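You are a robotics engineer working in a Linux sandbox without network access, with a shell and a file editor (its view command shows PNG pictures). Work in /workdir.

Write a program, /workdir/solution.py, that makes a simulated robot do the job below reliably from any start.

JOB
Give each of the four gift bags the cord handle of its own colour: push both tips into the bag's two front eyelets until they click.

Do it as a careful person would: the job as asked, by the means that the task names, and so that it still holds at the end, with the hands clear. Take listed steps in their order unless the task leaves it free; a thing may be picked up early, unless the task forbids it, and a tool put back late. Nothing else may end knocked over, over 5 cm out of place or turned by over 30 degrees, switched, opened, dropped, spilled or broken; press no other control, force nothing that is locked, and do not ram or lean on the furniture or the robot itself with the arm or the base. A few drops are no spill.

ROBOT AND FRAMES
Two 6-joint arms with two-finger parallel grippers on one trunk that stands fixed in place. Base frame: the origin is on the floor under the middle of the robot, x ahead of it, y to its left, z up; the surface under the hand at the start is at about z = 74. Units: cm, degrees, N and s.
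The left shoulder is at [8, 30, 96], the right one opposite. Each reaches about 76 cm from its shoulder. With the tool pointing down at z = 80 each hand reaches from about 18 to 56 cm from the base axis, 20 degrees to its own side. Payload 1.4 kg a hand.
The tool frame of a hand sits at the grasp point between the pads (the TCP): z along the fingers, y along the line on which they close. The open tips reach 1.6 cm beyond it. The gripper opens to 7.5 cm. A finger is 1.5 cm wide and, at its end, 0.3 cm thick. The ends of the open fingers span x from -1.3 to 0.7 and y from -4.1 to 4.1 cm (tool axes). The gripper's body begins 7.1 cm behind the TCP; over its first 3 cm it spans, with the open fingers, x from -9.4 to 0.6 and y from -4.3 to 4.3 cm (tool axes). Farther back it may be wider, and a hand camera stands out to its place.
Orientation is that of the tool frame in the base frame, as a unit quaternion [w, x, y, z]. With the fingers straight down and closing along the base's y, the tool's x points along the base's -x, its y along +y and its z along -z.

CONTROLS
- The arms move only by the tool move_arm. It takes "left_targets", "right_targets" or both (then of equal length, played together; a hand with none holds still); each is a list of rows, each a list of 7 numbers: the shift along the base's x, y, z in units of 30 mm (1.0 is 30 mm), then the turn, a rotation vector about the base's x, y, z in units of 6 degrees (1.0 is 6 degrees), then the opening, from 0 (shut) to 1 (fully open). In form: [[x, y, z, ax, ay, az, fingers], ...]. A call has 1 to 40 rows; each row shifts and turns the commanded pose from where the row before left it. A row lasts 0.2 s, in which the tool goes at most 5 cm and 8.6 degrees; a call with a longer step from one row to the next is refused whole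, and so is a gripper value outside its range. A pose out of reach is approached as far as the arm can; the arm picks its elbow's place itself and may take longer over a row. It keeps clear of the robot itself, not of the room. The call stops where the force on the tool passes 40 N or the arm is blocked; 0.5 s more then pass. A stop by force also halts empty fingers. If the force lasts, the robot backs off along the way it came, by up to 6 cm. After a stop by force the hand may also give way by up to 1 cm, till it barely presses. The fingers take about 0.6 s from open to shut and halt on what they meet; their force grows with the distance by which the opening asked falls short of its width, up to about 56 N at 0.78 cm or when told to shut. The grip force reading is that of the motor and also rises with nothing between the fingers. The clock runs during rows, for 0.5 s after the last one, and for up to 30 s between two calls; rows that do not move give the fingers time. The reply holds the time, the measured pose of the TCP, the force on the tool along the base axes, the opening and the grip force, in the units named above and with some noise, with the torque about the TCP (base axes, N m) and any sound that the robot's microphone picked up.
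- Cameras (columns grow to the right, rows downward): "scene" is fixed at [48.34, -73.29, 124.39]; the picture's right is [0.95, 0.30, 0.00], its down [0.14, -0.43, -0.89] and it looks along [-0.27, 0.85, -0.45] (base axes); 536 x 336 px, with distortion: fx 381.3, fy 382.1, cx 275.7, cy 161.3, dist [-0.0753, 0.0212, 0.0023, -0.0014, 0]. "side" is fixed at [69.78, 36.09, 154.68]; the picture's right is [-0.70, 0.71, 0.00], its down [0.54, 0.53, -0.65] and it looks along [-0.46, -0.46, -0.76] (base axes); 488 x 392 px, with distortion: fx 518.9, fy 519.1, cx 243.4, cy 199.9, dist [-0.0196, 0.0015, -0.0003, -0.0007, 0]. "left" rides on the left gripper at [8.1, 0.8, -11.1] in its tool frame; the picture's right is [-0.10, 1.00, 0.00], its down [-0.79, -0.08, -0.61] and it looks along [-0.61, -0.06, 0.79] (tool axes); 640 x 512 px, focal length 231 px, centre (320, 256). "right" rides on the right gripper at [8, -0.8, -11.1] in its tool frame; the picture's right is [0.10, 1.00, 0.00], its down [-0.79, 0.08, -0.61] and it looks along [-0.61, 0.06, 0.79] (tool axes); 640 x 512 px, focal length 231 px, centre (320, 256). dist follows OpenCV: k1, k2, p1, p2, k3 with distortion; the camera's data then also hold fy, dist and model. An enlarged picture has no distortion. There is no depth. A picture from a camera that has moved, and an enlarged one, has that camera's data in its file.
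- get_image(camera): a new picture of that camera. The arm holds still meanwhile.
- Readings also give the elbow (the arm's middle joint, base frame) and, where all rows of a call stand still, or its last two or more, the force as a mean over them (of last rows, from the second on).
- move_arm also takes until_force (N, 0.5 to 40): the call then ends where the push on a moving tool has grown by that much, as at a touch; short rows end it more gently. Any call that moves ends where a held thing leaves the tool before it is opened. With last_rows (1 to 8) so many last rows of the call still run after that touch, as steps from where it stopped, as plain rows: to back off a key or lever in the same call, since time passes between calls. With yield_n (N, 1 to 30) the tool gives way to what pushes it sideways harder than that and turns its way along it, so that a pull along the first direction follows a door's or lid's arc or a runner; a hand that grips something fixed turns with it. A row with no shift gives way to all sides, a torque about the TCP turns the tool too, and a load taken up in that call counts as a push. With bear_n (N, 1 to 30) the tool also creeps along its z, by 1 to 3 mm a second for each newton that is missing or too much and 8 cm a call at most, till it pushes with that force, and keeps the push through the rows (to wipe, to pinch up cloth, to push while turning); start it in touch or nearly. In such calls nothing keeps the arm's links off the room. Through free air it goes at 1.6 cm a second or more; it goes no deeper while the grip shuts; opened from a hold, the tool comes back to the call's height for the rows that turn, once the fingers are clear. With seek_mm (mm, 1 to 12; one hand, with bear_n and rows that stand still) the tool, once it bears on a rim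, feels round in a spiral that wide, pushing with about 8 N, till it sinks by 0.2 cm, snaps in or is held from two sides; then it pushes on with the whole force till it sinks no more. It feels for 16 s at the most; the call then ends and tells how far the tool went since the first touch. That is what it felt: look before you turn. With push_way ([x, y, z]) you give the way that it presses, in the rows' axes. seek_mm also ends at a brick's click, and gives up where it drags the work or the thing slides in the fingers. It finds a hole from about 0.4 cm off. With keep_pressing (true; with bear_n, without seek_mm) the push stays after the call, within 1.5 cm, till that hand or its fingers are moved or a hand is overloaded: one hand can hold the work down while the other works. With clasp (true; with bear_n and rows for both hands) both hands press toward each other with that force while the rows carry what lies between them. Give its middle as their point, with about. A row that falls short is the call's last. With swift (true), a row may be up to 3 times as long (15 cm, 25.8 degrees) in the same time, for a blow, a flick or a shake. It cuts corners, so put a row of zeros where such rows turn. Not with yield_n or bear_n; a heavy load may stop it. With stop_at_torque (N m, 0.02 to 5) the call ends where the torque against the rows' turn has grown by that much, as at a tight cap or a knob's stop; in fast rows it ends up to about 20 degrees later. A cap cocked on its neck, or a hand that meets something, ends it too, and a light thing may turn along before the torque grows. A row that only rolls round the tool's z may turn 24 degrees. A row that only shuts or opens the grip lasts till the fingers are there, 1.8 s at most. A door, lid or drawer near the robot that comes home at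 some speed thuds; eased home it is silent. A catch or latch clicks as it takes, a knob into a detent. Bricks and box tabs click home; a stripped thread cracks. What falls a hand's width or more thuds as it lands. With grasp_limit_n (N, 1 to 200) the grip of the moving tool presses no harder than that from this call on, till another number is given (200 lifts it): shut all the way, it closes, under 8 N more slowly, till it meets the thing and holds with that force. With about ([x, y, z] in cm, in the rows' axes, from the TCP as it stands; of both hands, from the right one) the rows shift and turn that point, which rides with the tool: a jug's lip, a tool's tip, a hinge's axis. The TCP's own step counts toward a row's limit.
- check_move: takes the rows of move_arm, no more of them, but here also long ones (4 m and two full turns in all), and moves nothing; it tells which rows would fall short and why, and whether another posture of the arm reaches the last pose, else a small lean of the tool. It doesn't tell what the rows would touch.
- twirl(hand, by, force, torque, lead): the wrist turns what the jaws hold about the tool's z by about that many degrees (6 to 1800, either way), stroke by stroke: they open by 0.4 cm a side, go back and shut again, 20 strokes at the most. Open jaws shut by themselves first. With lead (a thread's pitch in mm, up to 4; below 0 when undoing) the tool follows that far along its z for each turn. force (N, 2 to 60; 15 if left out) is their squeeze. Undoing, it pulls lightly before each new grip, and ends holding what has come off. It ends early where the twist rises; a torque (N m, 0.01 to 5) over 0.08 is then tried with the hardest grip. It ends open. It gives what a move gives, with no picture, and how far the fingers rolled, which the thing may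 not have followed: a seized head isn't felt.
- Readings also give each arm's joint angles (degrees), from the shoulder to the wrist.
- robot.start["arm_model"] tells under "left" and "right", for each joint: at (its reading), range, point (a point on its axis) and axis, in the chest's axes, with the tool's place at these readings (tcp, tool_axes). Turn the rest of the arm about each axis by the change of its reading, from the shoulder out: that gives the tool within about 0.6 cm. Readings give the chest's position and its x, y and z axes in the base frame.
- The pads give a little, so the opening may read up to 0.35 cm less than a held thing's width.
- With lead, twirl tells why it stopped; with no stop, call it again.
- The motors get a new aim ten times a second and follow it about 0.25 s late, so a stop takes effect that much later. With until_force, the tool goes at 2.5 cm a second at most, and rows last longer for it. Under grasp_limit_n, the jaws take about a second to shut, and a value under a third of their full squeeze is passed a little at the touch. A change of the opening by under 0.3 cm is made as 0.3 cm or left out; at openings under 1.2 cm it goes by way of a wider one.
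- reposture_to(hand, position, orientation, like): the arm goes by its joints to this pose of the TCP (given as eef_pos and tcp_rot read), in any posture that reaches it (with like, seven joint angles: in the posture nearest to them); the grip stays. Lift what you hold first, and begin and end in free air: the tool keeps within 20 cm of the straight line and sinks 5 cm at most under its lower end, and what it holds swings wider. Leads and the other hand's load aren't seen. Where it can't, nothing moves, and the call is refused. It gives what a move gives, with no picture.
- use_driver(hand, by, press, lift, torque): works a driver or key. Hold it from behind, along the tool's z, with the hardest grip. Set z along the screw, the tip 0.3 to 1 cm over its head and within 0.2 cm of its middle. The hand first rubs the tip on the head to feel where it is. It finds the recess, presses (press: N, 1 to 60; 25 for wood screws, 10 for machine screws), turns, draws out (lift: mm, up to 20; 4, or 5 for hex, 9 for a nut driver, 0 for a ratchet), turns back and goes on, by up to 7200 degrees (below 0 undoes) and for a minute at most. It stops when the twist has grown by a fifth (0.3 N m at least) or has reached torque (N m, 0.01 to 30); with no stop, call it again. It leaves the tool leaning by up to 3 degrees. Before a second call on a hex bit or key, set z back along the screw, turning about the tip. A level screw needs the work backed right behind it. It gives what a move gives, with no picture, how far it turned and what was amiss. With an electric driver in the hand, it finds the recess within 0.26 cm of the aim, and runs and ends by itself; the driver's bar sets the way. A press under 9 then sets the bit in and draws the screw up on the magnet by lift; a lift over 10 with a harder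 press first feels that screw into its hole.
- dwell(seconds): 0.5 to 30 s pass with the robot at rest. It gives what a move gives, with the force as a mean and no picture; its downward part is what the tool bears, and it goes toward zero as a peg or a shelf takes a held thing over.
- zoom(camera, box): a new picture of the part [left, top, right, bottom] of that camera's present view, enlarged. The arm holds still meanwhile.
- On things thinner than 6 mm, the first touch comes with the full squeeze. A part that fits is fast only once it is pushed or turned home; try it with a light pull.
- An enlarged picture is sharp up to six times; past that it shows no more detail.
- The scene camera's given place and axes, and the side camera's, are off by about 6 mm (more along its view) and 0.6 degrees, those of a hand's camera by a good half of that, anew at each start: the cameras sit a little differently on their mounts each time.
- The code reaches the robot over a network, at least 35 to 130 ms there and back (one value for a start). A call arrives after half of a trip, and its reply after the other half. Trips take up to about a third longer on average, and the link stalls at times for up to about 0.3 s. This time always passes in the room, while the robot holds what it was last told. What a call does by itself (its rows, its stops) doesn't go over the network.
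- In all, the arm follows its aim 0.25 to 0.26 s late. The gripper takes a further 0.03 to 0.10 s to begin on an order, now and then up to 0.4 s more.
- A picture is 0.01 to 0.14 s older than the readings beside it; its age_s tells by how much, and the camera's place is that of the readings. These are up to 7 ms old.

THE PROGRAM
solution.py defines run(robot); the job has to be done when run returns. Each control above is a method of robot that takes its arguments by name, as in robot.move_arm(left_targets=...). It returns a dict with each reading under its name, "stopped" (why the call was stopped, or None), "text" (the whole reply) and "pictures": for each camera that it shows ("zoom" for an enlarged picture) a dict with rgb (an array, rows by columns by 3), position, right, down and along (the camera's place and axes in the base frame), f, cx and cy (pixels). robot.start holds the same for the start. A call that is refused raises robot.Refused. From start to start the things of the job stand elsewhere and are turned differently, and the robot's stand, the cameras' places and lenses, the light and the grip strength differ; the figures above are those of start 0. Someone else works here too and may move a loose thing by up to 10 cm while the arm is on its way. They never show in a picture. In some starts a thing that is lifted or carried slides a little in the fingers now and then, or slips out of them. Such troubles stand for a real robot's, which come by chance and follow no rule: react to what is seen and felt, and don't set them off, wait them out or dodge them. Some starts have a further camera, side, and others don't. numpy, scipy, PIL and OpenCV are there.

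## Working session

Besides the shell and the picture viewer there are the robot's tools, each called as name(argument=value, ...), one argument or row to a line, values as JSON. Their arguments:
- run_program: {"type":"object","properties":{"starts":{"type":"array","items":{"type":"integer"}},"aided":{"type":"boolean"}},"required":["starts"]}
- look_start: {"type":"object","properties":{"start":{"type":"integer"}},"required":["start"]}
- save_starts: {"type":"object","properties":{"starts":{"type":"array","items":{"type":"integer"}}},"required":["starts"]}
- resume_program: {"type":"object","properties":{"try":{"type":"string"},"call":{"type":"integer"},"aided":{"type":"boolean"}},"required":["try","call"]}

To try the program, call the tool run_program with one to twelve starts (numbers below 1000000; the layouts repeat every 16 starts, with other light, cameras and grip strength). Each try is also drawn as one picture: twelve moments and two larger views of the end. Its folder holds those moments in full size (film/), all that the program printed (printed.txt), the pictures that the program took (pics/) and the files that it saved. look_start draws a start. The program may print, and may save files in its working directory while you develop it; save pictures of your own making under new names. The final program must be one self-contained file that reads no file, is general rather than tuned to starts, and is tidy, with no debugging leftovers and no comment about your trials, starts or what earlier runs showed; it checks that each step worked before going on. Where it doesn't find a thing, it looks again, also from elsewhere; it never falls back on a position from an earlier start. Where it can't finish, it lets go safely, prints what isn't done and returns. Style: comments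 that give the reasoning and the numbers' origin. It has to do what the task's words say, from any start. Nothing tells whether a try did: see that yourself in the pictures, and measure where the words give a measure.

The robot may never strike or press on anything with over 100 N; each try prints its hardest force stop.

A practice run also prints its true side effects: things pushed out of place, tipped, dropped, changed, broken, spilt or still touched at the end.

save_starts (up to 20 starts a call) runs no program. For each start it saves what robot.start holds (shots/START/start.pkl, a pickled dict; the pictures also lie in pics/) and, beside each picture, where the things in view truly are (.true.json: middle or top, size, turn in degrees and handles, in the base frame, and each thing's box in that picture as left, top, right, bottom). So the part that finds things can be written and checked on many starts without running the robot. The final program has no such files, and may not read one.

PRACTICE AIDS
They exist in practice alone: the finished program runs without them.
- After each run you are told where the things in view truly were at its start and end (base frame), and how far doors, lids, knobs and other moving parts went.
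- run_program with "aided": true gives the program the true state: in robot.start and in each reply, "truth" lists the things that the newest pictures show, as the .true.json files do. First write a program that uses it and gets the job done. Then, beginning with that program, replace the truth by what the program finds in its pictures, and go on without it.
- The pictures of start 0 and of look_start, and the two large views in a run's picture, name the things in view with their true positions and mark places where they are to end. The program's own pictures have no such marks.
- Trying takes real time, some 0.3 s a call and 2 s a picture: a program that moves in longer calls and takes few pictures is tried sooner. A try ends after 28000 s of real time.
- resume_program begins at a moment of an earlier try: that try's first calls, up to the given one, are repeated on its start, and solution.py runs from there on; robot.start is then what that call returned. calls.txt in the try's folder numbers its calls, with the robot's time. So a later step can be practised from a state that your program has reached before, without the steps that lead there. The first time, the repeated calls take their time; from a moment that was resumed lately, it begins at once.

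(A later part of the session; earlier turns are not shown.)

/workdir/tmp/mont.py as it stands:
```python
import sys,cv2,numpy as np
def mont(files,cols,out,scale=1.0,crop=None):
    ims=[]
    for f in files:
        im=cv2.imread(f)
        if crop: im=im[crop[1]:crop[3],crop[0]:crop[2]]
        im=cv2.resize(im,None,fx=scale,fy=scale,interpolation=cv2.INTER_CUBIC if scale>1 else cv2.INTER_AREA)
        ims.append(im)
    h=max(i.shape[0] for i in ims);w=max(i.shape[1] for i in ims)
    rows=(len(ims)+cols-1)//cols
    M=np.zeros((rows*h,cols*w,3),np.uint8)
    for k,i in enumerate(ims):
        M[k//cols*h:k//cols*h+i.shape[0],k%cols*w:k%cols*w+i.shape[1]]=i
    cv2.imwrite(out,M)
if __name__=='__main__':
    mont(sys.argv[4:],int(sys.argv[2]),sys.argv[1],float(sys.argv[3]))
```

View /workdir/tmp/a.png

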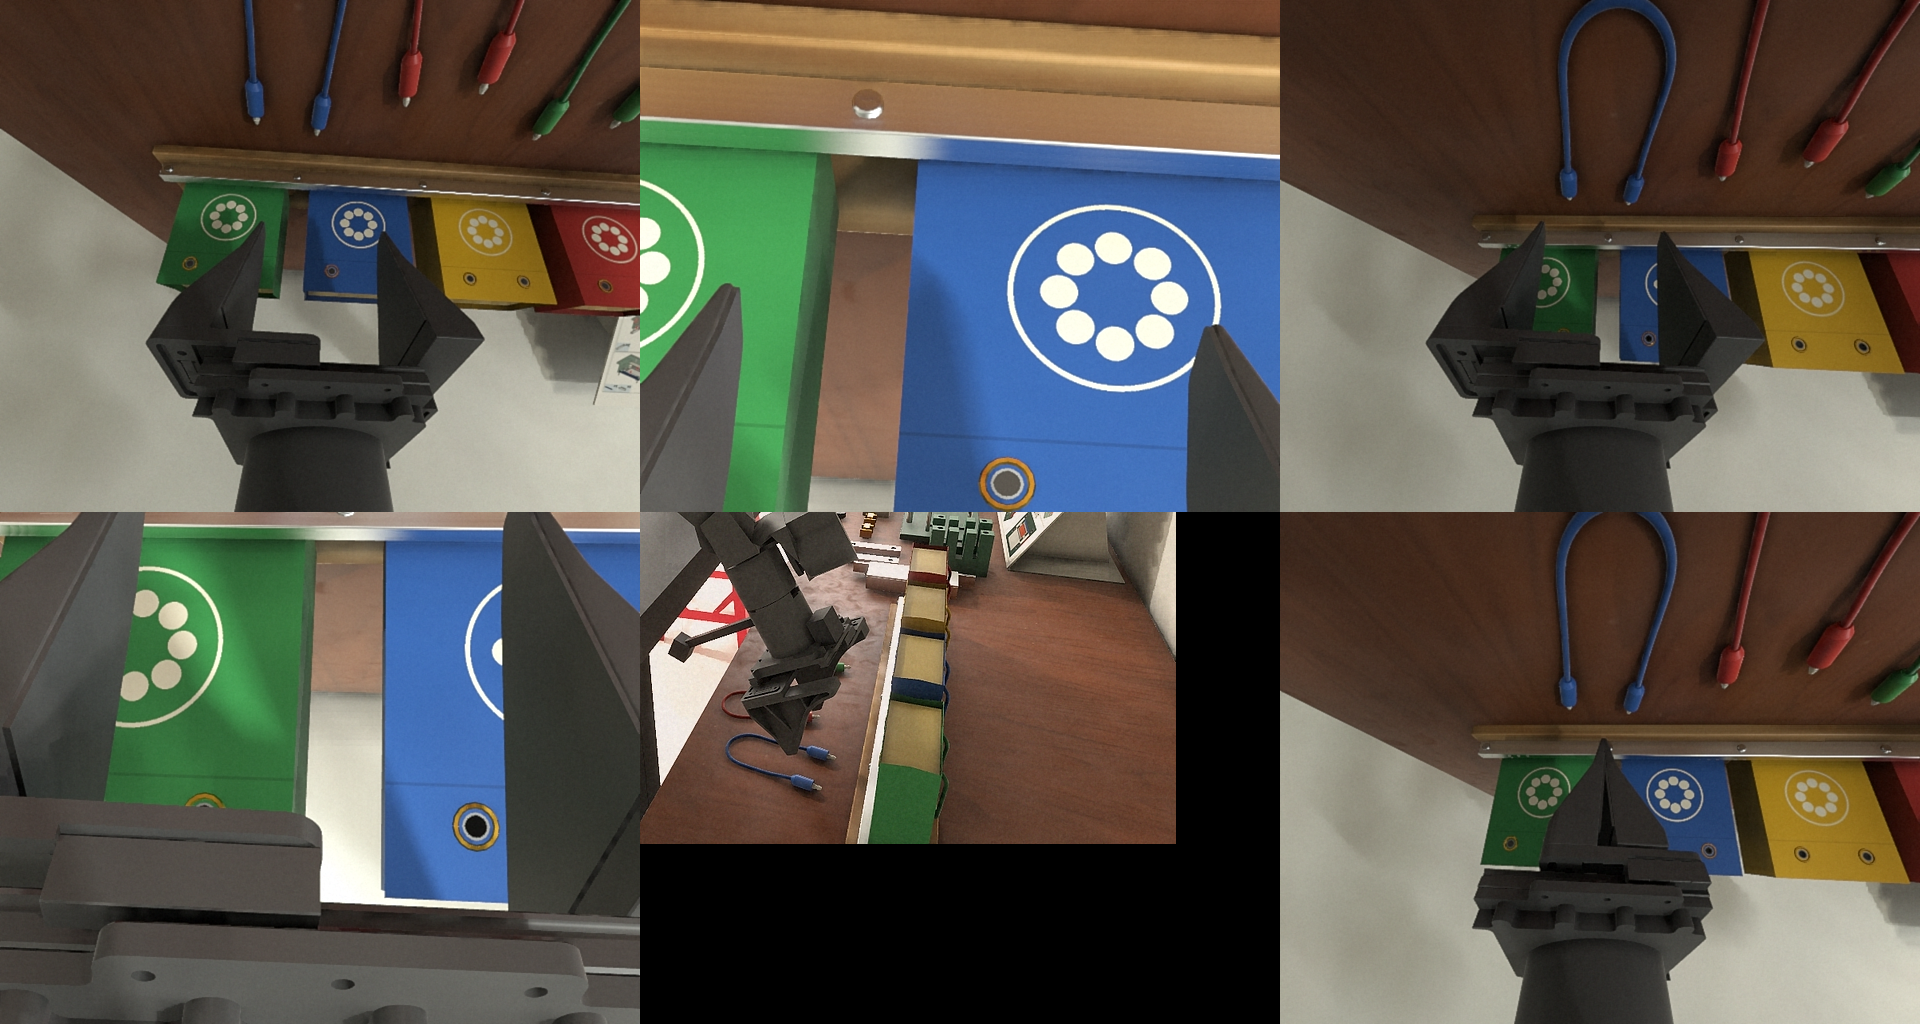

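```bash
cd /workdir; cat > tmp/geo0.py <<'E'
import cv2,json,numpy as np
from scipy.optimize import least_squares
from scipy.spatial.transform import Rotation as Rot
def load(p):
    c=json.load(open(p+'.json')); c={k:(np.array(v) if isinstance(v,list) else v) for k,v in c.items()}
    c['rgb']=cv2.imread(p+'.png')[:,:,::-1].copy(); return c
def ray(c,u,v):
    d=c['along']+c['right']*(u-c['cx'])/c['f']+c['down']*(v-c['cy'])/c['f']; return d/np.linalg.norm(d)
if __name__=='__main__':
    P='runs/003_start0/pics/'
    c=load(P+'006_zoom')
    im=c['rgb'].astype(float)
    m=(im.min(2)>170).astype(np.uint8)
    n,l,st,ce=cv2.connectedComponentsWithStats(m)
    for i in range(1,n):
        if st[i,4]>100: print(st[i],ce[i])
    def tri(obs):
        A=np.zeros((3,3));b=np.zeros(3)
        for c,u,v in obs:
            d=ray(c,u,v);M=np.eye(3)-np.outer(d,d);A+=M;b+=M@c['position']
        return np.linalg.solve(A,b)
    print(tri([(c,367,483),(load(P+'033_zoom'),476,314)]))
    a,b=load(P+'005_right'),load(P+'032_right')
    print(tri([(a,470,279),(b,520,344)]),tri([(a,524,281),(b,582,346)]),tri([(a,485,232),(b,532,286)]))
    for cc,u,v in[(a,254,102),(a,321,109),(b,288,184),(b,354,189)]:
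        d=ray(cc,u,v);print(cc['position']+d*(74.6-cc['position'][2])/d[2])
    im=cv2.imread(P+'006_zoom.png')[440:512,320:410];im2=cv2.imread(P+'033_zoom.png')[278:350,431:521]
    im3=cv2.imread(P+'034_zoom.png')[220:292,130:220]
    cv2.imwrite('tmp/a.png',cv2.resize(np.hstack([im,im2,im3]),None,fx=5,fy=5,interpolation=cv2.INTER_CUBIC))
E
python3 tmp/geo0.py
```

```text
[225 107  17  12 115] [233.74782609 112.7826087 ]
[   0  117  640   42 3597] [304.05754796 141.6441479 ]
[   0  180   65  168 1166] [ 39.60463122 262.81303602]
[ 367  205  214  187 2986] [465.6406564  297.83422639]
[  0 218  21  32 520] [  8.25576923 232.67115385]
[455 232  37  32 913] [472.98576123 247.63526835]
[417 243  37  32 931] [435.         258.78195489]
[494 248  37  32 923] [512.02491874 263.40195016]
[  0 251  30  33 827] [ 13.21281741 267.26360339]
[400 275  38  33 975] [418.6574359  291.17025641]
[511 282  37  33 940] [529.14468085 297.7       ]
[  0 287   8  26 151] [  2.80794702 299.74834437]
[ 416  310   39   34 1025] [434.9502439  326.63121951]
[ 496  315   38   34 1009] [514.3716551  331.11397423]
[ 456  326   38   35 1026] [474.56432749 343.33723197]
[351 469  33  30 164] [369.23780488 483.01829268]
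[168 502  18  10 112] [174.3125     506.83928571]
[ 47.31144088 -17.43263756  84.76321227]
[47.26075534 -4.5173869  84.67871359] [46.919775    0.34693927 84.647899  ] [47.64686228 -1.59612496 79.3314579 ]
[ 39.57965971 -24.43284713  74.6       ]
[ 39.60589061 -19.45000289  74.6       ]
[ 39.22030752 -24.33858942  74.6       ]
[ 39.67223211 -19.39933839  74.6       ]
```

View /workdir/tmp/a.png

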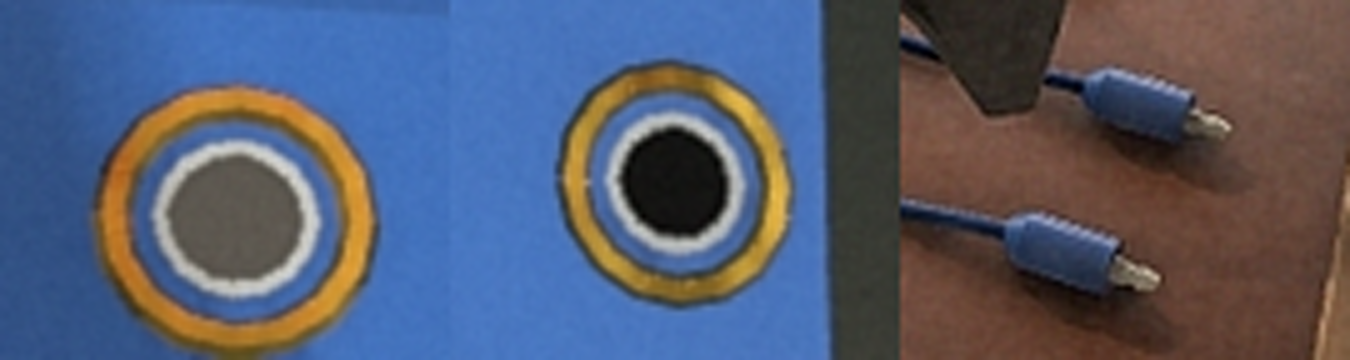

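```bash
cd /workdir; mkdir -p dev; cat > dev/lib.py <<'E'
import numpy as np, pickle, os, sys
from scipy.spatial.transform import Rotation as Rot
np.set_printoptions(precision=2,suppress=True,linewidth=200)
def qR(q): return Rot.from_quat([q[1],q[2],q[3],q[0]]).as_matrix()
DOWN=np.diag([-1.,1,-1])
def E(ax,a): return Rot.from_euler(ax,a,degrees=True).as_matrix()
def tool(yaw,tilt,roll=0): return E('z',yaw)@E('x',roll)@E('y',-tilt)@DOWN
class R_:
    def __init__(s,robot):
        s.robot=robot; s.last=robot.start; s.log=[]
        s.cmd={h:[np.array(s.last[h+'_eef_pos']),qR(s.last[h+'_tcp_rot'])] for h in ('left','right')}
        s.g={h:s.last[h+'_gripper_width']/7.5 if s.last[h+'_finger_force']<3 else 0 for h in ('left','right')}
        s.g={h:min(1,v) for h,v in s.g.items()}
    def pos(s,h): return np.array(s.last[h+'_eef_pos'])
    def rot(s,h): return qR(s.last[h+'_tcp_rot'])
    def call(s,name,**k):
        r=getattr(s.robot,name)(**k)
        s.log.append((name,k,r))
        if 'left_eef_pos' in r: s.last=r
        extra=[l for l in r['text'].split('\n') if not l.startswith(('left','right','chest','clock','taken')) and 'times; it has' not in l]
        if extra: print('   >>',extra)
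        return r
    def go(s,h,p,R=None,g=None,step=2.5,hold=1,quiet=False,**k):
        if R is None: R=s.cmd[h][1]
        if g is not None: s.g[h]=g
        g=s.g[h]
        p=np.array(p,float);d=p-s.cmd[h][0]; w=Rot.from_matrix(R@s.cmd[h][1].T).as_rotvec(degrees=True)
        n=int(max(1,np.ceil(np.linalg.norm(d)/step),np.ceil(np.linalg.norm(w)/6)))
        rows=[list(d/n/3)+list(w/n/6)+[g]]*n+[[0]*6+[g]]*hold
        r=s.call('move_arm',**{h+'_targets':rows},**k)
        s.cmd[h]=[p,R]
        if not quiet: s.show(h)
        return r
    def show(s,h):
        r=s.last;p,R=s.cmd[h]
        e=Rot.from_matrix(s.rot(h)@R.T).as_rotvec(degrees=True)
        print(len(s.log),h[0],'cmd',p,'err',s.pos(h)-p,e,'F',r[h+'_wrist_force'],'w',r[h+'_gripper_width'],r[h+'_finger_force'],r['stopped'] or '')
    def settle(s,h,p,R,n=4,tol=0.08,**k):
        p=np.array(p,float)
        s.go(h,p,R,quiet=True,**k)
        for i in range(n):
            e=p-s.pos(h)
            if np.linalg.norm(e)<tol: break
            s.go(h,s.cmd[h][0]+e*0.9,R,quiet=True)
        print(len(s.log),h[0],'settled',i,s.pos(h)-p,'cmd off',s.cmd[h][0]-p)
    def tips(s,col,r=None):
        r=r or s.last
        t=r['truth']; t=t['things'] if isinstance(t,dict) else t
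        return [(np.array(a['centre']),a.get('yaw',0)+90,a['tilt']) for a in t if a['name']==col+' handle tip']
    def save(s,name='log.pkl'): pickle.dump([('start',{},s.robot.start)]+s.log,open(name,'wb'))
E
cat > solution.py <<'E'
import sys; sys.path.insert(0,'/workdir/dev')
from lib import *
def run(robot):
    r=R_(robot); h='right'
    T=r.tips('blue'); print(T)
    c,yaw,_=min(T,key=lambda t:t[0][1])
    d=E('z',yaw)[:,0]
    R=tool(yaw,25)
    b=c-0.55*d
    p=b-R@np.array([-0.3,0,0.95])
    r.go(h,p+[0,0,5],R,g=0.45)
    r.settle(h,p+[0,0,1.5],R)
    r.call('zoom',camera=h,box=[260,170,380,266])
    for k in range(7):
        r.go(h,r.cmd[h][0]+[0,0,-0.5],hold=3)
    r.call('zoom',camera=h,box=[260,170,380,266])
    r.call('zoom',camera='scene',box=[280,220,400,320])
    r.go(h,r.cmd[h][0]+[0,0,1.2],hold=3)
    r.go(h,r.cmd[h][0],g=0,hold=3)
    print(r.tips('blue'))
    r.call('zoom',camera=h,box=[260,170,380,266])
    r.go(h,r.cmd[h][0]+[0,0,5],hold=3)
    print(r.tips('blue'))
    r.call('zoom',camera='scene',box=[250,170,410,330])
    R=tool(0,25)
    r.settle(h,np.array([47.3-2.25-1.0,-17.4,84.7])-R@np.array([-0.3,0,0.95]),R)
    print(r.tips('blue'))
    r.call('zoom',camera='scene',box=[250,170,410,330])
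    r.call('zoom',camera=h,box=[260,170,380,266])
    r.call('get_image',camera=h)
    r.call('get_image',camera='side')
    r.save()
E
```

```text
(no output)
```

run_program(
  starts=[0],
  aided=true,
)

```text
start 0: the program ran to its end; ended at 26 s after 28 calls; force stops 0; side effects: gift blue handle right is still touched; picture: runs/004_start0/film.png
truly, at the start (base frame, cm): red cord handle middle [30.5, -12.9, 74.3]; red handle tip middle [36.1, -8.9, 74.6], turned -76.0 degrees; red handle tip middle [37.3, -13.7, 74.6], turned -76.0 degrees; yellow cord handle middle [27.4, 8.7, 74.3]; yellow handle tip middle [34.3, 8.7, 74.6], turned -111.0 degrees; yellow handle tip middle [32.5, 4.1, 74.6], turned -111.0 degrees; blue cord handle middle [33.6, -21.2, 74.3]; blue handle tip middle [40.4, -19.6, 74.6], turned -98.0 degrees; blue handle tip middle [39.7, -24.6, 74.6], turned -98.0 degrees; green cord handle middle [32.6, -1.6, 74.3]; green handle tip middle [38.0, 2.7, 74.6], turned -73.0 degrees; green handle tip middle [39.5, -2.1, 74.6], turned -73.0 degrees; bridge middle [39.5, 34.2, 74.6], turned -90.0 degrees; bridge middle [39.5, 39.8, 74.6], turned -90.0 degrees; feed plate middle [47.5, 26.5, 75.3], turned 0.0 degrees; bearing block middle [37.3, 46.8, 75.3], turned -90.0 degrees
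truly, at the end (base frame, cm): red cord handle middle [30.5, -12.9, 74.3]; red handle tip middle [36.1, -8.9, 74.6], turned -76.0 degrees; red handle tip middle [37.3, -13.7, 74.6], turned -76.0 degrees; yellow cord handle middle [27.4, 8.7, 74.3]; yellow handle tip middle [34.3, 8.7, 74.6], turned -111.0 degrees; yellow handle tip middle [32.5, 4.1, 74.6], turned -111.0 degrees; blue cord handle middle [39.4, -20.3, 77.7]; blue handle tip middle [40.4, -19.5, 74.6], turned -98.0 degrees; blue handle tip middle [44.4, -17.4, 84.5], turned -92.0 degrees; green cord handle middle [32.6, -1.6, 74.3]; green handle tip middle [38.0, 2.7, 74.6], turned -73.0 degrees; green handle tip middle [39.5, -2.1, 74.6], turned -73.0 degrees; bridge middle [39.5, 34.2, 74.6], turned -90.0 degrees; bridge middle [39.5, 39.8, 74.6], turned -90.0 degrees; feed plate middle [47.5, 26.5, 75.3], turned 0.0 degrees; bearing block middle [37.3, 46.8, 75.3], turned -90.0 degrees
[(array([ 40.4, -19.6,  74.6]), -8.0, 90), (array([ 39.7, -24.6,  74.6]), -8.0, 90)]
1 r cmd [ 38.49 -24.43  80.33] err [ 0.2  -0.05  0.58] [0.44 0.32 0.81] F [1.7, -0.8, 2.0] w 3.4 0.1 
4 r settled 2 [ 0.01  0.03 -0.01] cmd off [-0.34  0.   -0.68]
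6 r cmd [ 38.15 -24.43  75.66] err [0.4  0.05 0.64] [ 0.39 -0.48  0.81] F [-0.2, -0.5, 1.8] w 3.4 0.0 
7 r cmd [ 38.15 -24.43  75.16] err [0.35 0.08 0.55] [ 0.39 -0.48  0.81] F [0.9, -0.4, 1.5] w 3.4 0.1 
8 r cmd [ 38.15 -24.43  74.66] err [0.38 0.07 0.86] [ 0.25 -0.47  0.9 ] F [-0.6, -0.4, 4.6] w 3.4 0.0 
9 r cmd [ 38.15 -24.43  74.16] err [0.39 0.03 1.32] [ 0.16 -0.47  0.77] F [-3.9, -0.4, 12.1] w 3.4 0.1 
10 r cmd [ 38.15 -24.43  73.66] err [0.36 0.04 1.78] [-0.09 -0.48  0.82] F [-6.6, -0.4, 19.3] w 3.4 0.0 
11 r cmd [ 38.15 -24.43  73.16] err [0.36 0.03 2.24] [-0.2  -0.47  0.8 ] F [-9.1, -0.8, 27.0] w 3.4 0.1 
12 r cmd [ 38.15 -24.43  72.66] err [0.3  0.03 2.63] [-0.19 -0.33  0.8 ] F [-11.7, -1.1, 32.3] w 3.4 0.0 
15 r cmd [ 38.15 -24.43  73.86] err [0.37 0.06 1.61] [-0.21 -0.58  0.8 ] F [-5.5, -0.5, 21.2] w 3.4 0.1 
16 r cmd [ 38.15 -24.43  73.86] err [0.78 0.09 1.59] [-0.12 -1.64  0.6 ] F [-4.0, -0.4, 12.6] w 1.05 56.0 
[(array([ 40.4, -19.6,  74.6]), -8.0, 90), (array([ 40. , -24.6,  74.6]), -9.0, 91)]
18 r cmd [ 38.15 -24.43  78.86] err [-0.66 -0.21 -0.62] [-0.48  0.86  0.37] F [0.1, -0.1, -1.6] w 1.05 56.2 
[(array([ 40.4, -19.6,  74.6]), -8.0, 90), (array([ 38.4, -24.9,  77.2]), -10.0, 88)]
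24 r settled 3 [0.09 0.09 0.09] cmd off [ 0.07  0.19 -0.35]
[(array([ 40.4, -19.5,  74.6]), -8.0, 90), (array([ 44.4, -17.4,  84.5]), -2.0, 90)]
```

```bash
cd /workdir; P=runs/004_start0/pics; ls $P/*.png | xargs -n1 basename | tr '\n' ' '; python3 tmp/mont.py tmp/a.png 3 0.9 $(ls $P/*.png | grep -v 000_)
```

```text
000_left.png 000_right.png 000_scene.png 000_side.png 006_zoom.png 015_zoom.png 016_zoom.png 020_zoom.png 022_zoom.png 029_zoom.png 030_zoom.png 031_right.png 032_side.png 
```

View /workdir/tmp/a.png

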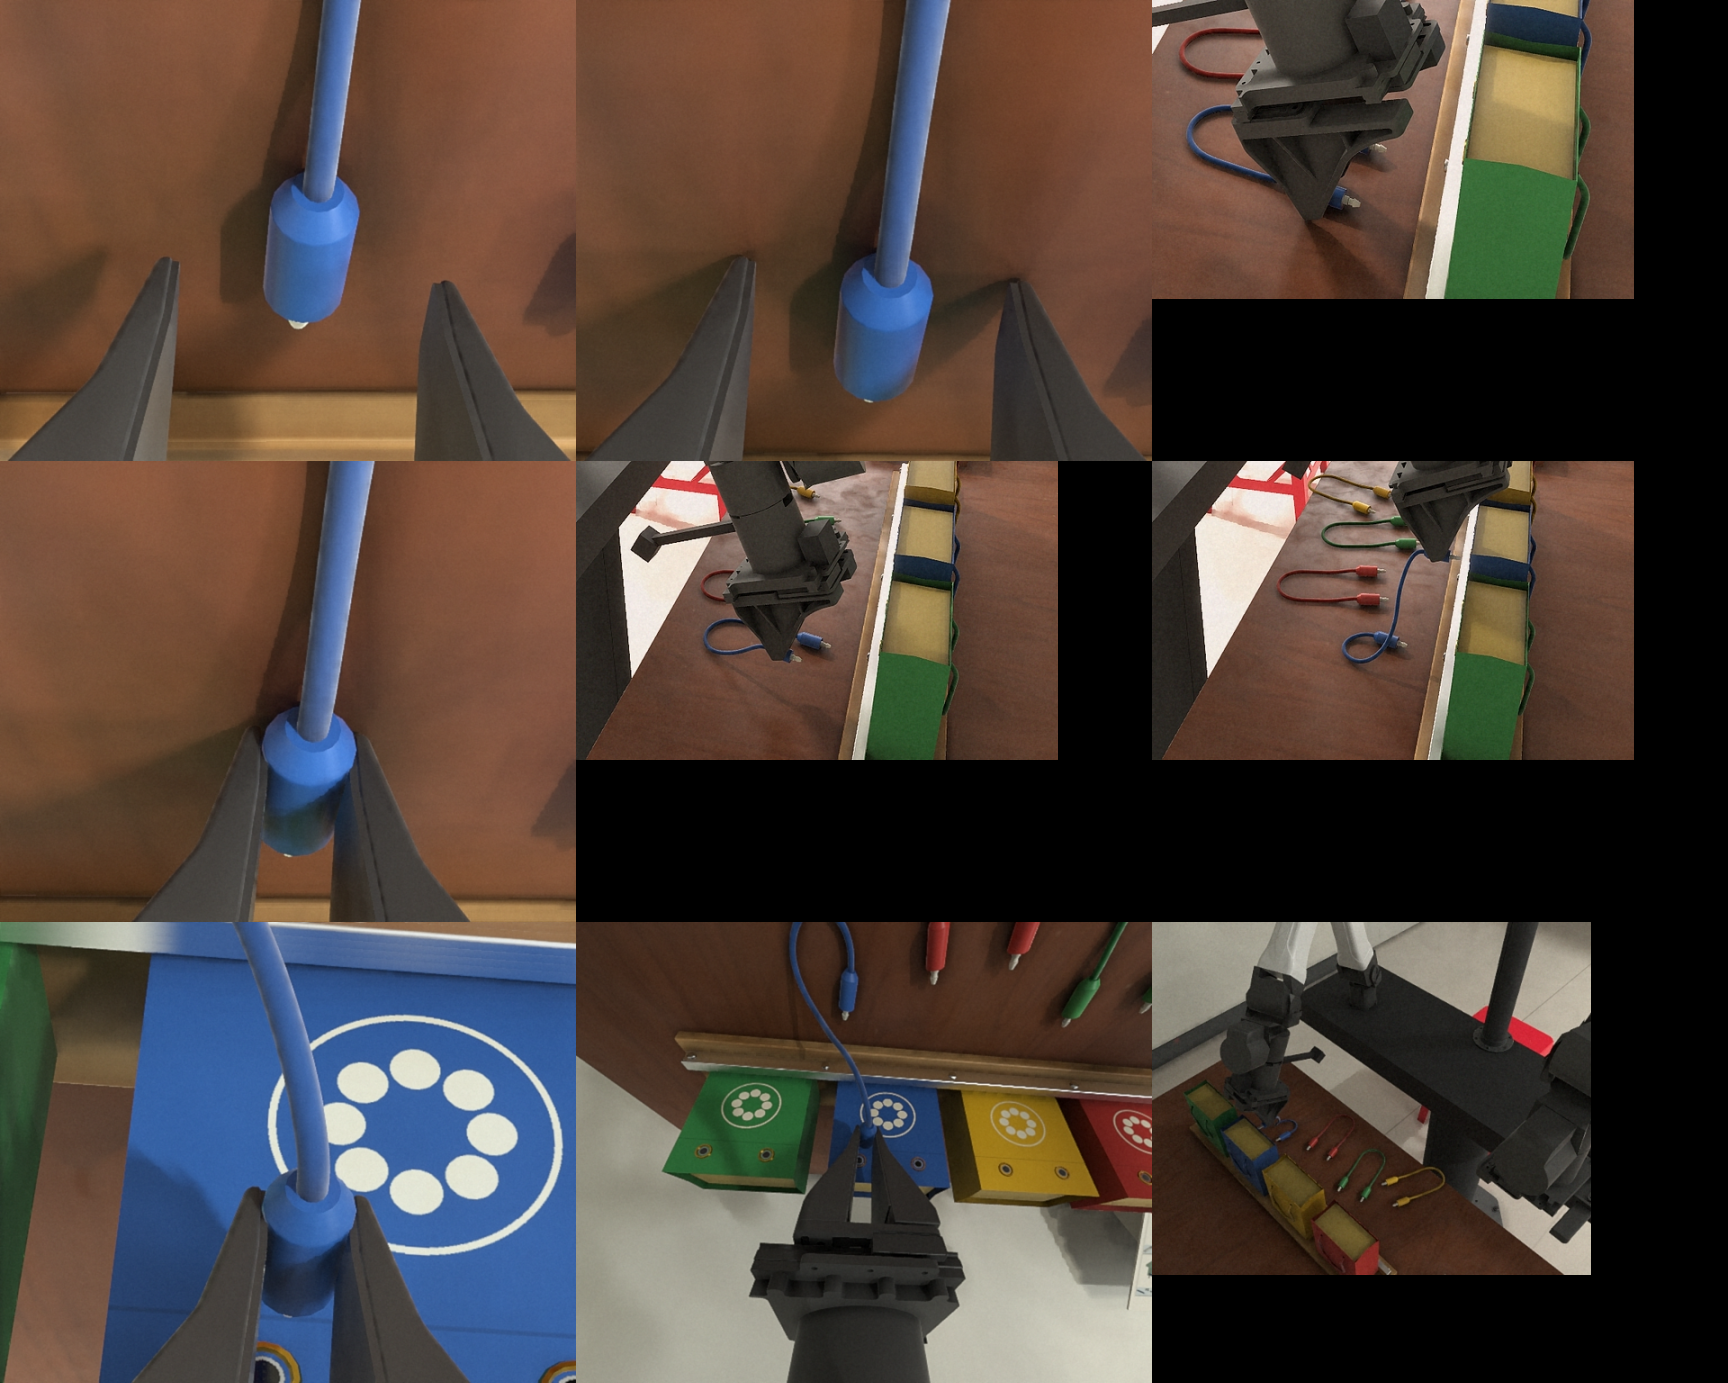

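```bash
cd /workdir; tail -3 runs/004_start0/calls.txt | cut -c1-200; cat > solution.py <<'E'
import sys; sys.path.insert(0,'/workdir/dev')
from lib import *
def run(robot):
    r=R_(robot); h='right'; r.g[h]=0
    r.cmd[h]=[np.array([47.3-2.25-1.0,-17.4,84.7])-tool(0,25)@np.array([-0.3,0,0.95])+[0.07,0.19,-0.35],tool(0,25)]
    for k in range(14):
        r.go(h,r.cmd[h][0]+[0.3,0,0],hold=2)
        print('      ',r.pos(h),r.tips('blue')[1])
        if k in (3,8):
            r.call('zoom',camera=h,box=[260,190,380,286])
    r.call('zoom',camera=h,box=[260,190,380,286])
    r.call('zoom',camera='scene',box=[320,160,410,230])
    for k in range(8):
        r.go(h,r.cmd[h][0]+[-0.5,0,0],hold=2)
        print('      ',r.pos(h),r.tips('blue')[1])
    r.save()
E
```

```text
26 26.0 s zoom
27 26.2 s get_image
28 26.3 s get_image
```

resume_program(
  try="004_start0",
  call=28,
  aided=true,
)

```text
start 0: the program ran to its end; ended at 52 s after 26 calls; force stops 0; side effects: gift blue handle right is still touched; picture: runs/005_start0/film.png
truly, at the start (base frame, cm): red cord handle middle [30.5, -12.9, 74.3]; red handle tip middle [36.1, -8.9, 74.6], turned -76.0 degrees; red handle tip middle [37.3, -13.7, 74.6], turned -76.0 degrees; yellow cord handle middle [27.4, 8.7, 74.3]; yellow handle tip middle [34.3, 8.7, 74.6], turned -111.0 degrees; yellow handle tip middle [32.5, 4.1, 74.6], turned -111.0 degrees; blue cord handle middle [33.6, -21.2, 74.3]; blue handle tip middle [40.4, -19.6, 74.6], turned -98.0 degrees; blue handle tip middle [39.7, -24.6, 74.6], turned -98.0 degrees; green cord handle middle [32.6, -1.6, 74.3]; green handle tip middle [38.0, 2.7, 74.6], turned -73.0 degrees; green handle tip middle [39.5, -2.1, 74.6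], turned -73.0 degrees; bridge middle [39.5, 34.2, 74.6], turned -90.0 degrees; bridge middle [39.5, 39.8, 74.6], turned -90.0 degrees; feed plate middle [47.5, 26.5, 75.3], turned 0.0 degrees; bearing block middle [37.3, 46.8, 75.3], turned -90.0 degrees
truly, at the end (base frame, cm): red cord handle middle [30.5, -12.9, 74.3]; red handle tip middle [36.1, -8.9, 74.6], turned -76.0 degrees; red handle tip middle [37.3, -13.7, 74.6], turned -76.0 degrees; yellow cord handle middle [27.4, 8.7, 74.3]; yellow handle tip middle [34.3, 8.7, 74.6], turned -111.0 degrees; yellow handle tip middle [32.5, 4.1, 74.6], turned -111.0 degrees; blue cord handle middle [39.5, -20.3, 77.1]; blue handle tip middle [40.4, -19.4, 74.6], turned -98.0 degrees; blue handle tip middle [44.3, -17.4, 83.3], turned -91.0 degrees; green cord handle middle [32.6, -1.6, 74.3]; green handle tip middle [38.0, 2.7, 74.6], turned -73.0 degrees; green handle tip middle [39.5, -2.1, 74.6], turned -73.0 degrees; bridge middle [39.5, 34.2, 74.6], turned -90.0 degrees; bridge middle [39.5, 39.8, 74.6], turned -90.0 degrees; feed plate middle [47.5, 26.5, 75.3], turned 0.0 degrees; bearing block middle [37.3, 46.8, 75.3], turned -90.0 degrees
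md [ 46.15 -17.21  85.08] err [-1.6   0.01 -0.05] [-0.5   1.93  0.12] F [-5.3, -0.5, 0.5] w 1.05 55.9 
       [ 44.55 -17.2   85.03] (array([ 45.3, -17.1,  84. ]), -1.0, 87)
12 r cmd [ 46.45 -17.21  85.08] err [-1.88 -0.   -0.16] [-0.52  2.51  0.24] F [-5.5, -0.8, 1.1] w 1.05 55.9 
       [ 44.57 -17.21  84.92] (array([ 45.3, -17.1,  83.9]), -1.0, 86)
13 r cmd [ 46.75 -17.21  85.08] err [-2.18 -0.   -0.29] [-0.52  3.21  0.24] F [-6.8, -0.7, 0.4] w 1.05 55.6 
       [ 44.57 -17.21  84.79] (array([ 45.3, -17.1,  83.7]), -1.0, 86)
14 r cmd [ 47.05 -17.21  85.08] err [-2.44  0.01 -0.4 ] [-0.61  3.8   0.1 ] F [-6.9, -1.7, 1.2] w 1.05 56.2 
       [ 44.61 -17.2   84.68] (array([ 45.3, -17.1,  83.6]), -1.0, 85)
15 r cmd [ 47.35 -17.21  85.08] err [-2.73 -0.01 -0.51] [-0.61  4.15  0.1 ] F [-7.3, -0.9, -0.4] w 1.05 56.7 
       [ 44.62 -17.22  84.57] (array([ 45.3, -17.1,  83.5]), -1.0, 84)
16 r cmd [ 47.65 -17.21  85.08] err [-3.   -0.01 -0.48] [-0.88  4.83  0.27] F [-8.8, -0.4, 1.2] w 1.05 55.7 
       [ 44.65 -17.22  84.6 ] (array([ 45.3, -17.1,  83.5]), -1.0, 84)
19 r cmd [ 47.15 -17.21  85.08] err [-2.51 -0.01 -0.46] [-0.88  4.83  0.27] F [-5.1, 1.1, 1.8] w 1.05 55.9 
       [ 44.64 -17.22  84.62] (array([ 45.3, -17.1,  83.5]), -1.0, 84)
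20 r cmd [ 46.65 -17.21  85.08] err [-2.03 -0.   -0.44] [-0.88  4.83  0.27] F [-1.0, 1.7, 2.5] w 1.05 55.9 
       [ 44.62 -17.21  84.64] (array([ 45.3, -17.1,  83.5]), -1.0, 84)
21 r cmd [ 46.15 -17.21  85.08] err [-1.57  0.03 -0.59] [-0.55  4.13  0.35] F [0.2, 1.8, 2.2] w 1.05 55.9 
       [ 44.58 -17.18  84.49] (array([ 45.3, -17.1,  83.3]), -1.0, 85)
22 r cmd [ 45.65 -17.21  85.08] err [-1.13  0.06 -0.8 ] [-0.32  3.21  0.4 ] F [1.0, 1.2, 1.7] w 1.05 56.0 
       [ 44.52 -17.15  84.28] (array([ 45.3, -17.1,  83.2]), -1.0, 85)
23 r cmd [ 45.15 -17.21  85.08] err [-0.68  0.1  -0.91] [-0.21  2.63  0.42] F [2.4, 1.5, -0.8] w 1.05 56.0 
       [ 44.47 -17.11  84.17] (array([ 45.3, -17.1,  83. ]), -1.0, 86)
24 r cmd [ 44.65 -17.21  85.08] err [-0.34  0.06 -0.74] [0.01 1.93 0.47] F [2.2, 0.5, 0.1] w 1.05 55.9 
       [ 44.31 -17.15  84.34] (array([ 45.2, -17.2,  83.2]), -1.0, 87)
25 r cmd [ 44.15 -17.21  85.08] err [-0.28 -0.08 -0.77] [-0.1   1.93  0.45] F [2.6, 1.1, -0.9] w 1.05 56.1 
       [ 43.87 -17.29  84.31] (array([ 44.7, -17.4,  83.2]), -1.0, 87)
26 r cmd [ 43.65 -17.21  85.08] err [-0.22 -0.11 -0.64] [-0.15  1.82  0.67] F [3.2, 0.6, 0.5] w 1.05 55.9 
       [ 43.43 -17.32  84.44] (array([ 44.3, -17.4,  83.3]), -1.0, 87)
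```

```bash
cd /workdir; head -22 runs/005_start0/printed.txt | cut -c1-150; cat >> dev/lib.py <<'E'

class Kin:
    def __init__(s,start,h):
        m=start['arm_model'][h]; s.idx=[i for i,r in enumerate(m['range']) if r[1]>r[0]]
        C=np.array(start['chest axes']).T; c=np.array(start['chest position'])
        s.at=np.array(m['at'])[s.idx]; s.range=np.array(m['range'])[s.idx]
        s.pt=np.array(m['point'])[s.idx]@C.T+c; s.ax=np.array(m['axis'])[s.idx]@C.T
        s.ax/=np.linalg.norm(s.ax,axis=1)[:,None]
        s.tcp=C@np.array(m['tcp'])+c; s.R0=Rot.from_matrix(C@np.array(m['tool_axes']).T).as_matrix()
    def fk(s,q):
        R=np.eye(3);t=np.zeros(3);P=[];A=[]
        for i in range(6):
            P.append(R@s.pt[i]+t);A.append(R@s.ax[i])
            Ri=Rot.from_rotvec(s.ax[i]*np.radians(q[i]-s.at[i])).as_matrix()
            t=t+R@(s.pt[i]-Ri@s.pt[i]);R=R@Ri
        p=R@s.tcp+t;P=np.array(P);A=np.array(A)
        J=np.vstack([np.cross(A,p-P).T,A.T])
        return p,R@s.R0,J
    def ik(s,p,R,q):
        q=np.array(q,float)
        for i in range(60):
            pp,RR,J=s.fk(q)
            e=np.r_[p-pp,Rot.from_matrix(R@RR.T).as_rotvec()*20];J=J.copy();J[3:]*=20
            if np.linalg.norm(e)<1e-3:break
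            dq=np.degrees(J.T@np.linalg.solve(J@J.T+0.3*np.eye(6),e));q=np.clip(q+dq*min(1,15/np.abs(dq).max()),s.range[:,0],s.range[:,1])
        return q,np.linalg.norm(e)
E
cat > tmp/stiff.py <<'E'
import sys; sys.path.insert(0,'/workdir/dev')
from lib import *
s0=pickle.load(open('shots/0/start.pkl','rb'));h='right';K=Kin(s0,h)
D=[];T=[]
for f,c0 in(('runs/004_start0/log.pkl',None),('runs/005_start0/log.pkl',[np.array([47.3-2.25-1.0,-17.4,84.7])-tool(0,25)@np.array([-0.3,0,0.95])+[0.07,0.19,-0.35],tool(0,25)])):
    L=pickle.load(open(f,'rb'))
    p,R=c0 or (np.array(s0[h+'_eef_pos']),qR(s0[h+'_tcp_rot']))
    for n,k,r in L[1:]:
        if n!='move_arm':continue
        for row in k[h+'_targets']:
            p=p+3*np.array(row[:3]);R=Rot.from_rotvec(6*np.array(row[3:6]),degrees=True).as_matrix()@R
        q=np.array(r[h+'_joint angles'])[K.idx]
        pm,Rm,J=K.fk(q)
        qm,_=K.ik(np.array(r[h+'_eef_pos']),qR(r[h+'_tcp_rot']),q)
        qc,_=K.ik(p,R,q)
        J=J.copy();J[:3]/=100
        tau=-J.T@np.r_[r[h+'_wrist_force'],r[h+'_wrist_torque']]
        print(pm-r[h+'_eef_pos'],qc-qm,tau)
        D.append(qc-qm);T.append(tau)
D=np.radians(D);T=np.array(T)
for j in range(6):print(j,np.polyfit(D[:,j],T[:,j],1))
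E
python3 tmp/stiff.py
```

```text
1 r cmd [ 43.75 -17.21  85.08] err [-0.3  -0.13  0.27] [ 0.04 -0.54  0.36] F [-2.2, -0.9, -0.1] w 1.05 55.8 
       [ 43.45 -17.34  85.35] (array([ 44.4, -17.4,  84.4]), -2.0, 89)
2 r cmd [ 44.05 -17.21  85.08] err [-0.32 -0.12  0.2 ] [ 0.06 -0.54  0.25] F [-3.3, -1.1, -0.6] w 1.05 56.2 
       [ 43.73 -17.33  85.28] (array([ 44.6, -17.3,  84.3]), -2.0, 89)
3 r cmd [ 44.35 -17.21  85.08] err [-0.25 -0.07  0.31] [ 0.29 -0.88  0.3 ] F [-3.4, -0.9, 0.1] w 1.05 55.5 
       [ 44.1  -17.28  85.39] (array([ 45. , -17.2,  84.4]), -2.0, 90)
4 r cmd [ 44.65 -17.21  85.08] err [-0.28  0.02  0.31] [ 0.29 -0.88  0.3 ] F [-3.5, -0.5, -1.0] w 1.05 56.5 
       [ 44.37 -17.19  85.39] (array([ 45.2, -17.1,  84.4]), -2.0, 90)
6 r cmd [ 44.95 -17.21  85.08] err [-0.5   0.03  0.21] [ 0.09 -0.41  0.14] F [-3.4, -0.9, 0.0] w 1.05 56.2 
       [ 44.45 -17.18  85.29] (array([ 45.3, -17.1,  84.3]), -2.0, 89)
7 r cmd [ 45.25 -17.21  85.08] err [-0.79  0.02  0.13] [-0.05 -0.07  0.22] F [-4.3, -1.4, -0.1] w 1.05 55.9 
       [ 44.46 -17.19  85.21] (array([ 45.3, -17.1,  84.2]), -2.0, 89)
8 r cmd [ 45.55 -17.21  85.08] err [-1.07 -0.    0.09] [-0.27  0.63  0.17] F [-4.2, -0.5, -0.1] w 1.05 55.6 
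       [ 44.48 -17.21  85.17] (array([ 45.3, -17.1,  84.2]), -2.0, 88)
9 r cmd [ 45.85 -17.21  85.08] err [-1.33  0.01 -0.  ] [-0.5   1.23  0.12] F [-5.5, 0.1, 0.5] w 1.05 55.6 
       [ 44.52 -17.2   85.08] (array([ 45.3, -17.1,  84.1]), -1.0, 88)
10 r cmd [ 46.15 -17.21  85.08] err [-1.6   0.01 -0.05] [-0.5   1.93  0.12] F [-5.3, -0.5, 0.5] w 1.05 55.9 
       [ 44.55 -17.2   85.03] (array([ 45.3, -17.1,  84. ]), -1.0, 87)
12 r cmd [ 46.45 -17.21  85.08] err [-1.88 -0.   -0.16] [-0.52  2.51  0.24] F [-5.5, -0.8, 1.1] w 1.05 55.9 
       [ 44.57 -17.21  84.92] (array([ 45.3, -17.1,  83.9]), -1.0, 86)
13 r cmd [ 46.75 -17.21  85.08] err [-2.18 -0.   -0.29] [-0.52  3.21  0.24] F [-6.8, -0.7, 0.4] w 1.05 55.6 
       [ 44.57 -17.21  84.79] (array([ 45.3, -17.1,  83.7]), -1.0, 86)
[-0.04 -0.   -0.01] [ 0.52  0.55  1.11 -1.76  0.99  1.03] [ 0.3   0.78  1.03  0.4  -0.14  0.07]
[-0.01  0.03  0.01] [ 0.4   0.96  0.33 -1.04  0.88  1.07] [-0.02  0.28  0.18  0.01  0.03  0.04]
[0.02 0.   0.02] [ 0.37  1.14  0.53 -0.99  0.74  0.98] [ 0.08  0.54  0.33  0.04 -0.03  0.06]
[0.02 0.02 0.03] [ 0.32  1.1   0.48 -0.91  0.72  0.93] [ 0.28  0.53  0.57  0.21 -0.18  0.08]
[-0.02  0.   -0.01] [ 0.3   1.01  0.58 -0.91  0.71  0.91] [ 0.12  0.48  0.23  0.02 -0.07  0.05]
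[ 0.03 -0.03  0.03] [ 0.22  0.91  0.41 -0.65  0.68  0.84] [ 0.08  0.54  0.57  0.19 -0.05  0.11]
[-0.01 -0.02 -0.  ] [ 0.19  1.54  0.58 -1.47  0.58  0.94] [ 0.1   1.18  0.52  0.01 -0.13  0.05]
[-0.01 -0.01 -0.  ] [ 0.21  2.53  0.71 -2.64  0.46  0.87] [-0.04  2.78  0.53 -0.36 -0.28  0.1 ]
[ 0.02  0.01 -0.  ] [ 0.04  3.58  0.75 -3.76  0.19  0.87] [-0.23  4.49  0.82 -0.52 -0.14  0.1 ]
[0.06 0.03 0.05] [-0.    4.61  0.82 -4.9   0.06  0.85] [-0.23  6.35  1.22 -0.66 -0.13  0.09]
[ 0.06 -0.01  0.01] [-0.    5.56  0.82 -5.97  0.09  0.84] [-0.27  7.44  1.08 -0.96 -0.06  0.06]
[-0.04  0.02 -0.01] [-0.07  3.2   0.69 -3.25  0.    0.8 ] [-0.21  5.34  1.72 -0.1  -0.01  0.08]
[0.03 0.01 0.  ] [-0.06  2.94  0.58 -1.84 -0.18  0.68] [-0.1   3.03  0.69 -0.22 -0.16  0.1 ]
[-0.01  0.02 -0.  ] [ 0.01 -0.48 -1.12  0.73 -0.13  0.46] [-0.02 -0.45 -0.3  -0.05 -0.    0.06]
[ 0.06 -0.01  0.06] [ 0.32  1.39 -1.63  1.59  0.12  0.64] [-0.28 -0.47 -1.13 -0.69  0.12  0.04]
[-0.01 -0.   -0.01] [ 0.34  1.3  -1.44  0.77  0.15  0.71] [ 0.23 -0.2  -0.98 -0.66 -0.1   0.09]
[ 0.04 -0.01  0.05] [ 0.26  1.29 -1.3   0.88  0.15  0.65] [ 0.42 -0.19 -1.15 -0.81 -0.18  0.14]
[ 0.03 -0.    0.05] [ 0.21  1.16 -0.94  0.64  0.13  0.6 ] [ 0.16 -0.04 -0.53 -0.38 -0.09  0.09]
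[ 0.03 -0.01  0.04] [ 0.13  1.03 -0.55  0.37  0.1   0.53] [ 0.04  0.07 -0.54 -0.46 -0.05  0.08]
[-0.   -0.    0.02] [-0.01  1.28 -1.29  0.59  0.    0.39] [ 0.01 -0.29 -0.87 -0.57 -0.    0.08]
[-0.02  0.01 -0.01] [-0.03  1.23 -1.42  0.75 -0.03  0.25] [-0.02 -0.59 -1.39 -0.85  0.04  0.05]
[-0.01  0.03  0.  ] [-0.02  1.46 -1.57  1.08  0.09  0.27] [-0.07 -0.3  -1.17 -0.78  0.02  0.02]
[0.02 0.04 0.05] [-0.16  1.45 -1.57  1.06  0.03  0.14] [-0.28 -0.73 -1.48 -0.86  0.12  0.04]
[ 0.02 -0.01  0.03] [-0.31  1.38 -1.59  0.61 -0.12 -0.14] [-0.09 -0.3  -1.15 -0.75  0.02  0.04]
[-0. -0. -0.] [-0.44  1.58 -2.02  0.46 -0.15 -0.17] [ 0.04 -0.51 -1.6  -1.06 -0.02  0.02]
[-0.01  0.04  0.01] [-0.54  1.55 -1.9  -0.38 -0.19 -0.32] [-0.35 -0.45 -1.44 -0.95  0.11  0.03]
[ 0.01 -0.02  0.01] [-0.69  1.47 -1.85 -1.01 -0.27 -0.5 ] [-0.72 -0.34 -1.64 -1.17  0.28 -0.02]
[ 0.01 -0.02  0.02] [-0.71  1.44 -1.8  -1.71 -0.07 -0.61] [-0.45 -0.32 -1.61 -1.15  0.17 -0.01]
[ 0.01 -0.02  0.  ] [-0.75  1.46 -1.99 -2.1   0.12 -0.61] [-0.34 -0.11 -1.54 -1.18  0.15 -0.03]
[-0.   -0.01  0.03] [-0.78  1.41 -2.11 -2.6   0.31 -0.72] [-0.52 -0.55 -2.18 -1.54  0.21 -0.04]
[ 0.01  0.   -0.  ] [-0.87  1.34 -2.17 -3.08  0.33 -0.97] [-0.2  -0.29 -2.11 -1.61  0.05  0.05]
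[0.02 0.02 0.03] [-0.93  1.54 -2.69 -3.11  0.41 -1.06] [-0.53 -0.92 -2.57 -1.69  0.26 -0.04]
[-0.02  0.    0.01] [-1.05  1.53 -2.49 -4.02  0.39 -0.99] [-0.95 -0.4  -2.53 -1.89  0.39 -0.01]
[-0.    0.03  0.05] [-0.83  0.63 -1.06 -4.53  0.48 -0.79] [-1.06  0.33 -0.93 -0.87  0.37 -0.07]
[ 0.    0.01 -0.01] [-0.63 -0.25  0.33 -5.02  0.57 -0.6 ] [-0.78  0.99  0.6   0.07  0.29 -0.08]
[ 0.04 -0.02  0.03] [-0.41 -0.67  0.45 -3.91  0.76 -0.37] [-0.66  0.96  0.88  0.3   0.24 -0.08]
[0.07 0.03 0.08] [-0.28 -1.    0.21 -2.38  0.75 -0.18] [-0.34  0.83  0.95  0.41  0.13 -0.05]
[ 0.01 -0.04  0.  ] [-0.15 -1.53  0.58 -1.6   0.73 -0.01] [-0.29 -0.04  0.71  0.56  0.15 -0.05]
[0.06 0.   0.06] [ 0.07 -1.42  0.66 -1.02  0.82  0.25] [ 0.07  0.29  0.82  0.53  0.   -0.01]
[-0.03 -0.   -0.01] [ 0.26 -1.5   0.68 -0.96  0.79  0.44] [-0.16 -0.04  0.74  0.6   0.06  0.02]
[0.04 0.02 0.02] [ 0.31 -1.38  0.78 -1.06  0.83  0.73] [ 0.11  0.49  1.22  0.72 -0.07  0.06]
0 [35.71 -0.09]
1 [49.52 -0.28]
2 [55.31  0.2 ]
3 [ 1.74 -0.41]
4 [-0.56  0.04]
5 [3.71 0.02]
```

```bash
cd /workdir; P=runs/005_start0/pics; ls $P/*.png | xargs -n1 basename | tr '\n' ' '; python3 tmp/mont.py tmp/a.png 4 0.7 $(ls $P/*zoom.png | tail -4)
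cat > solution.py <<'E'
import sys; sys.path.insert(0,'/workdir/dev')
from lib import *
def run(robot):
    r=R_(robot); h='right'; r.g[h]=0
    r.cmd[h]=[np.array([47.3-2.25-1.0,-17.4,84.7])-tool(0,25)@np.array([-0.3,0,0.95])+[0.07,0.19,-0.35],tool(0,25)]
    r.go(h,r.cmd[h][0]+[0.6,-0.1,0.2],hold=2)
    print('      ',r.pos(h),r.tips('blue')[1])
    r.go(h,r.cmd[h][0],hold=5,bear_n=15,seek_mm=6,push_way=[1,0,0])
    print('      ',r.pos(h),r.tips('blue')[1])
    r.call('zoom',camera=h,box=[260,190,380,286])
    r.go(h,r.cmd[h][0],hold=5)
    print('      ',r.pos(h),r.tips('blue')[1])
    r.go(h,r.cmd[h][0],hold=20,bear_n=20,push_way=[1,0,0])
    print('      ',r.pos(h),r.tips('blue')[1])
    r.call('zoom',camera=h,box=[260,190,380,286])
    r.go(h,r.cmd[h][0],hold=5)
    print('      ',r.pos(h),r.tips('blue')[1])
    r.save()
E
```

```text
033_side.png 039_zoom.png 046_zoom.png 053_zoom.png 054_zoom.png 
```

View /workdir/tmp/a.png

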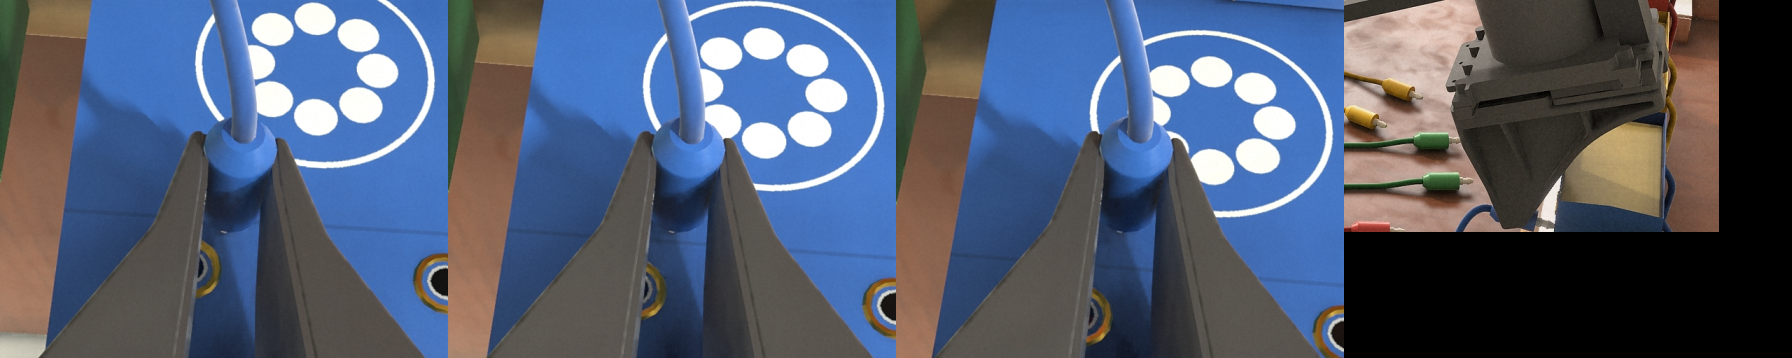

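```bash
cd /workdir; sed -i 's/+\[0.6,-0.1,0.2\]/+[0.6,-0.5,1.4]/' solution.py
```

```text
(no output)
```

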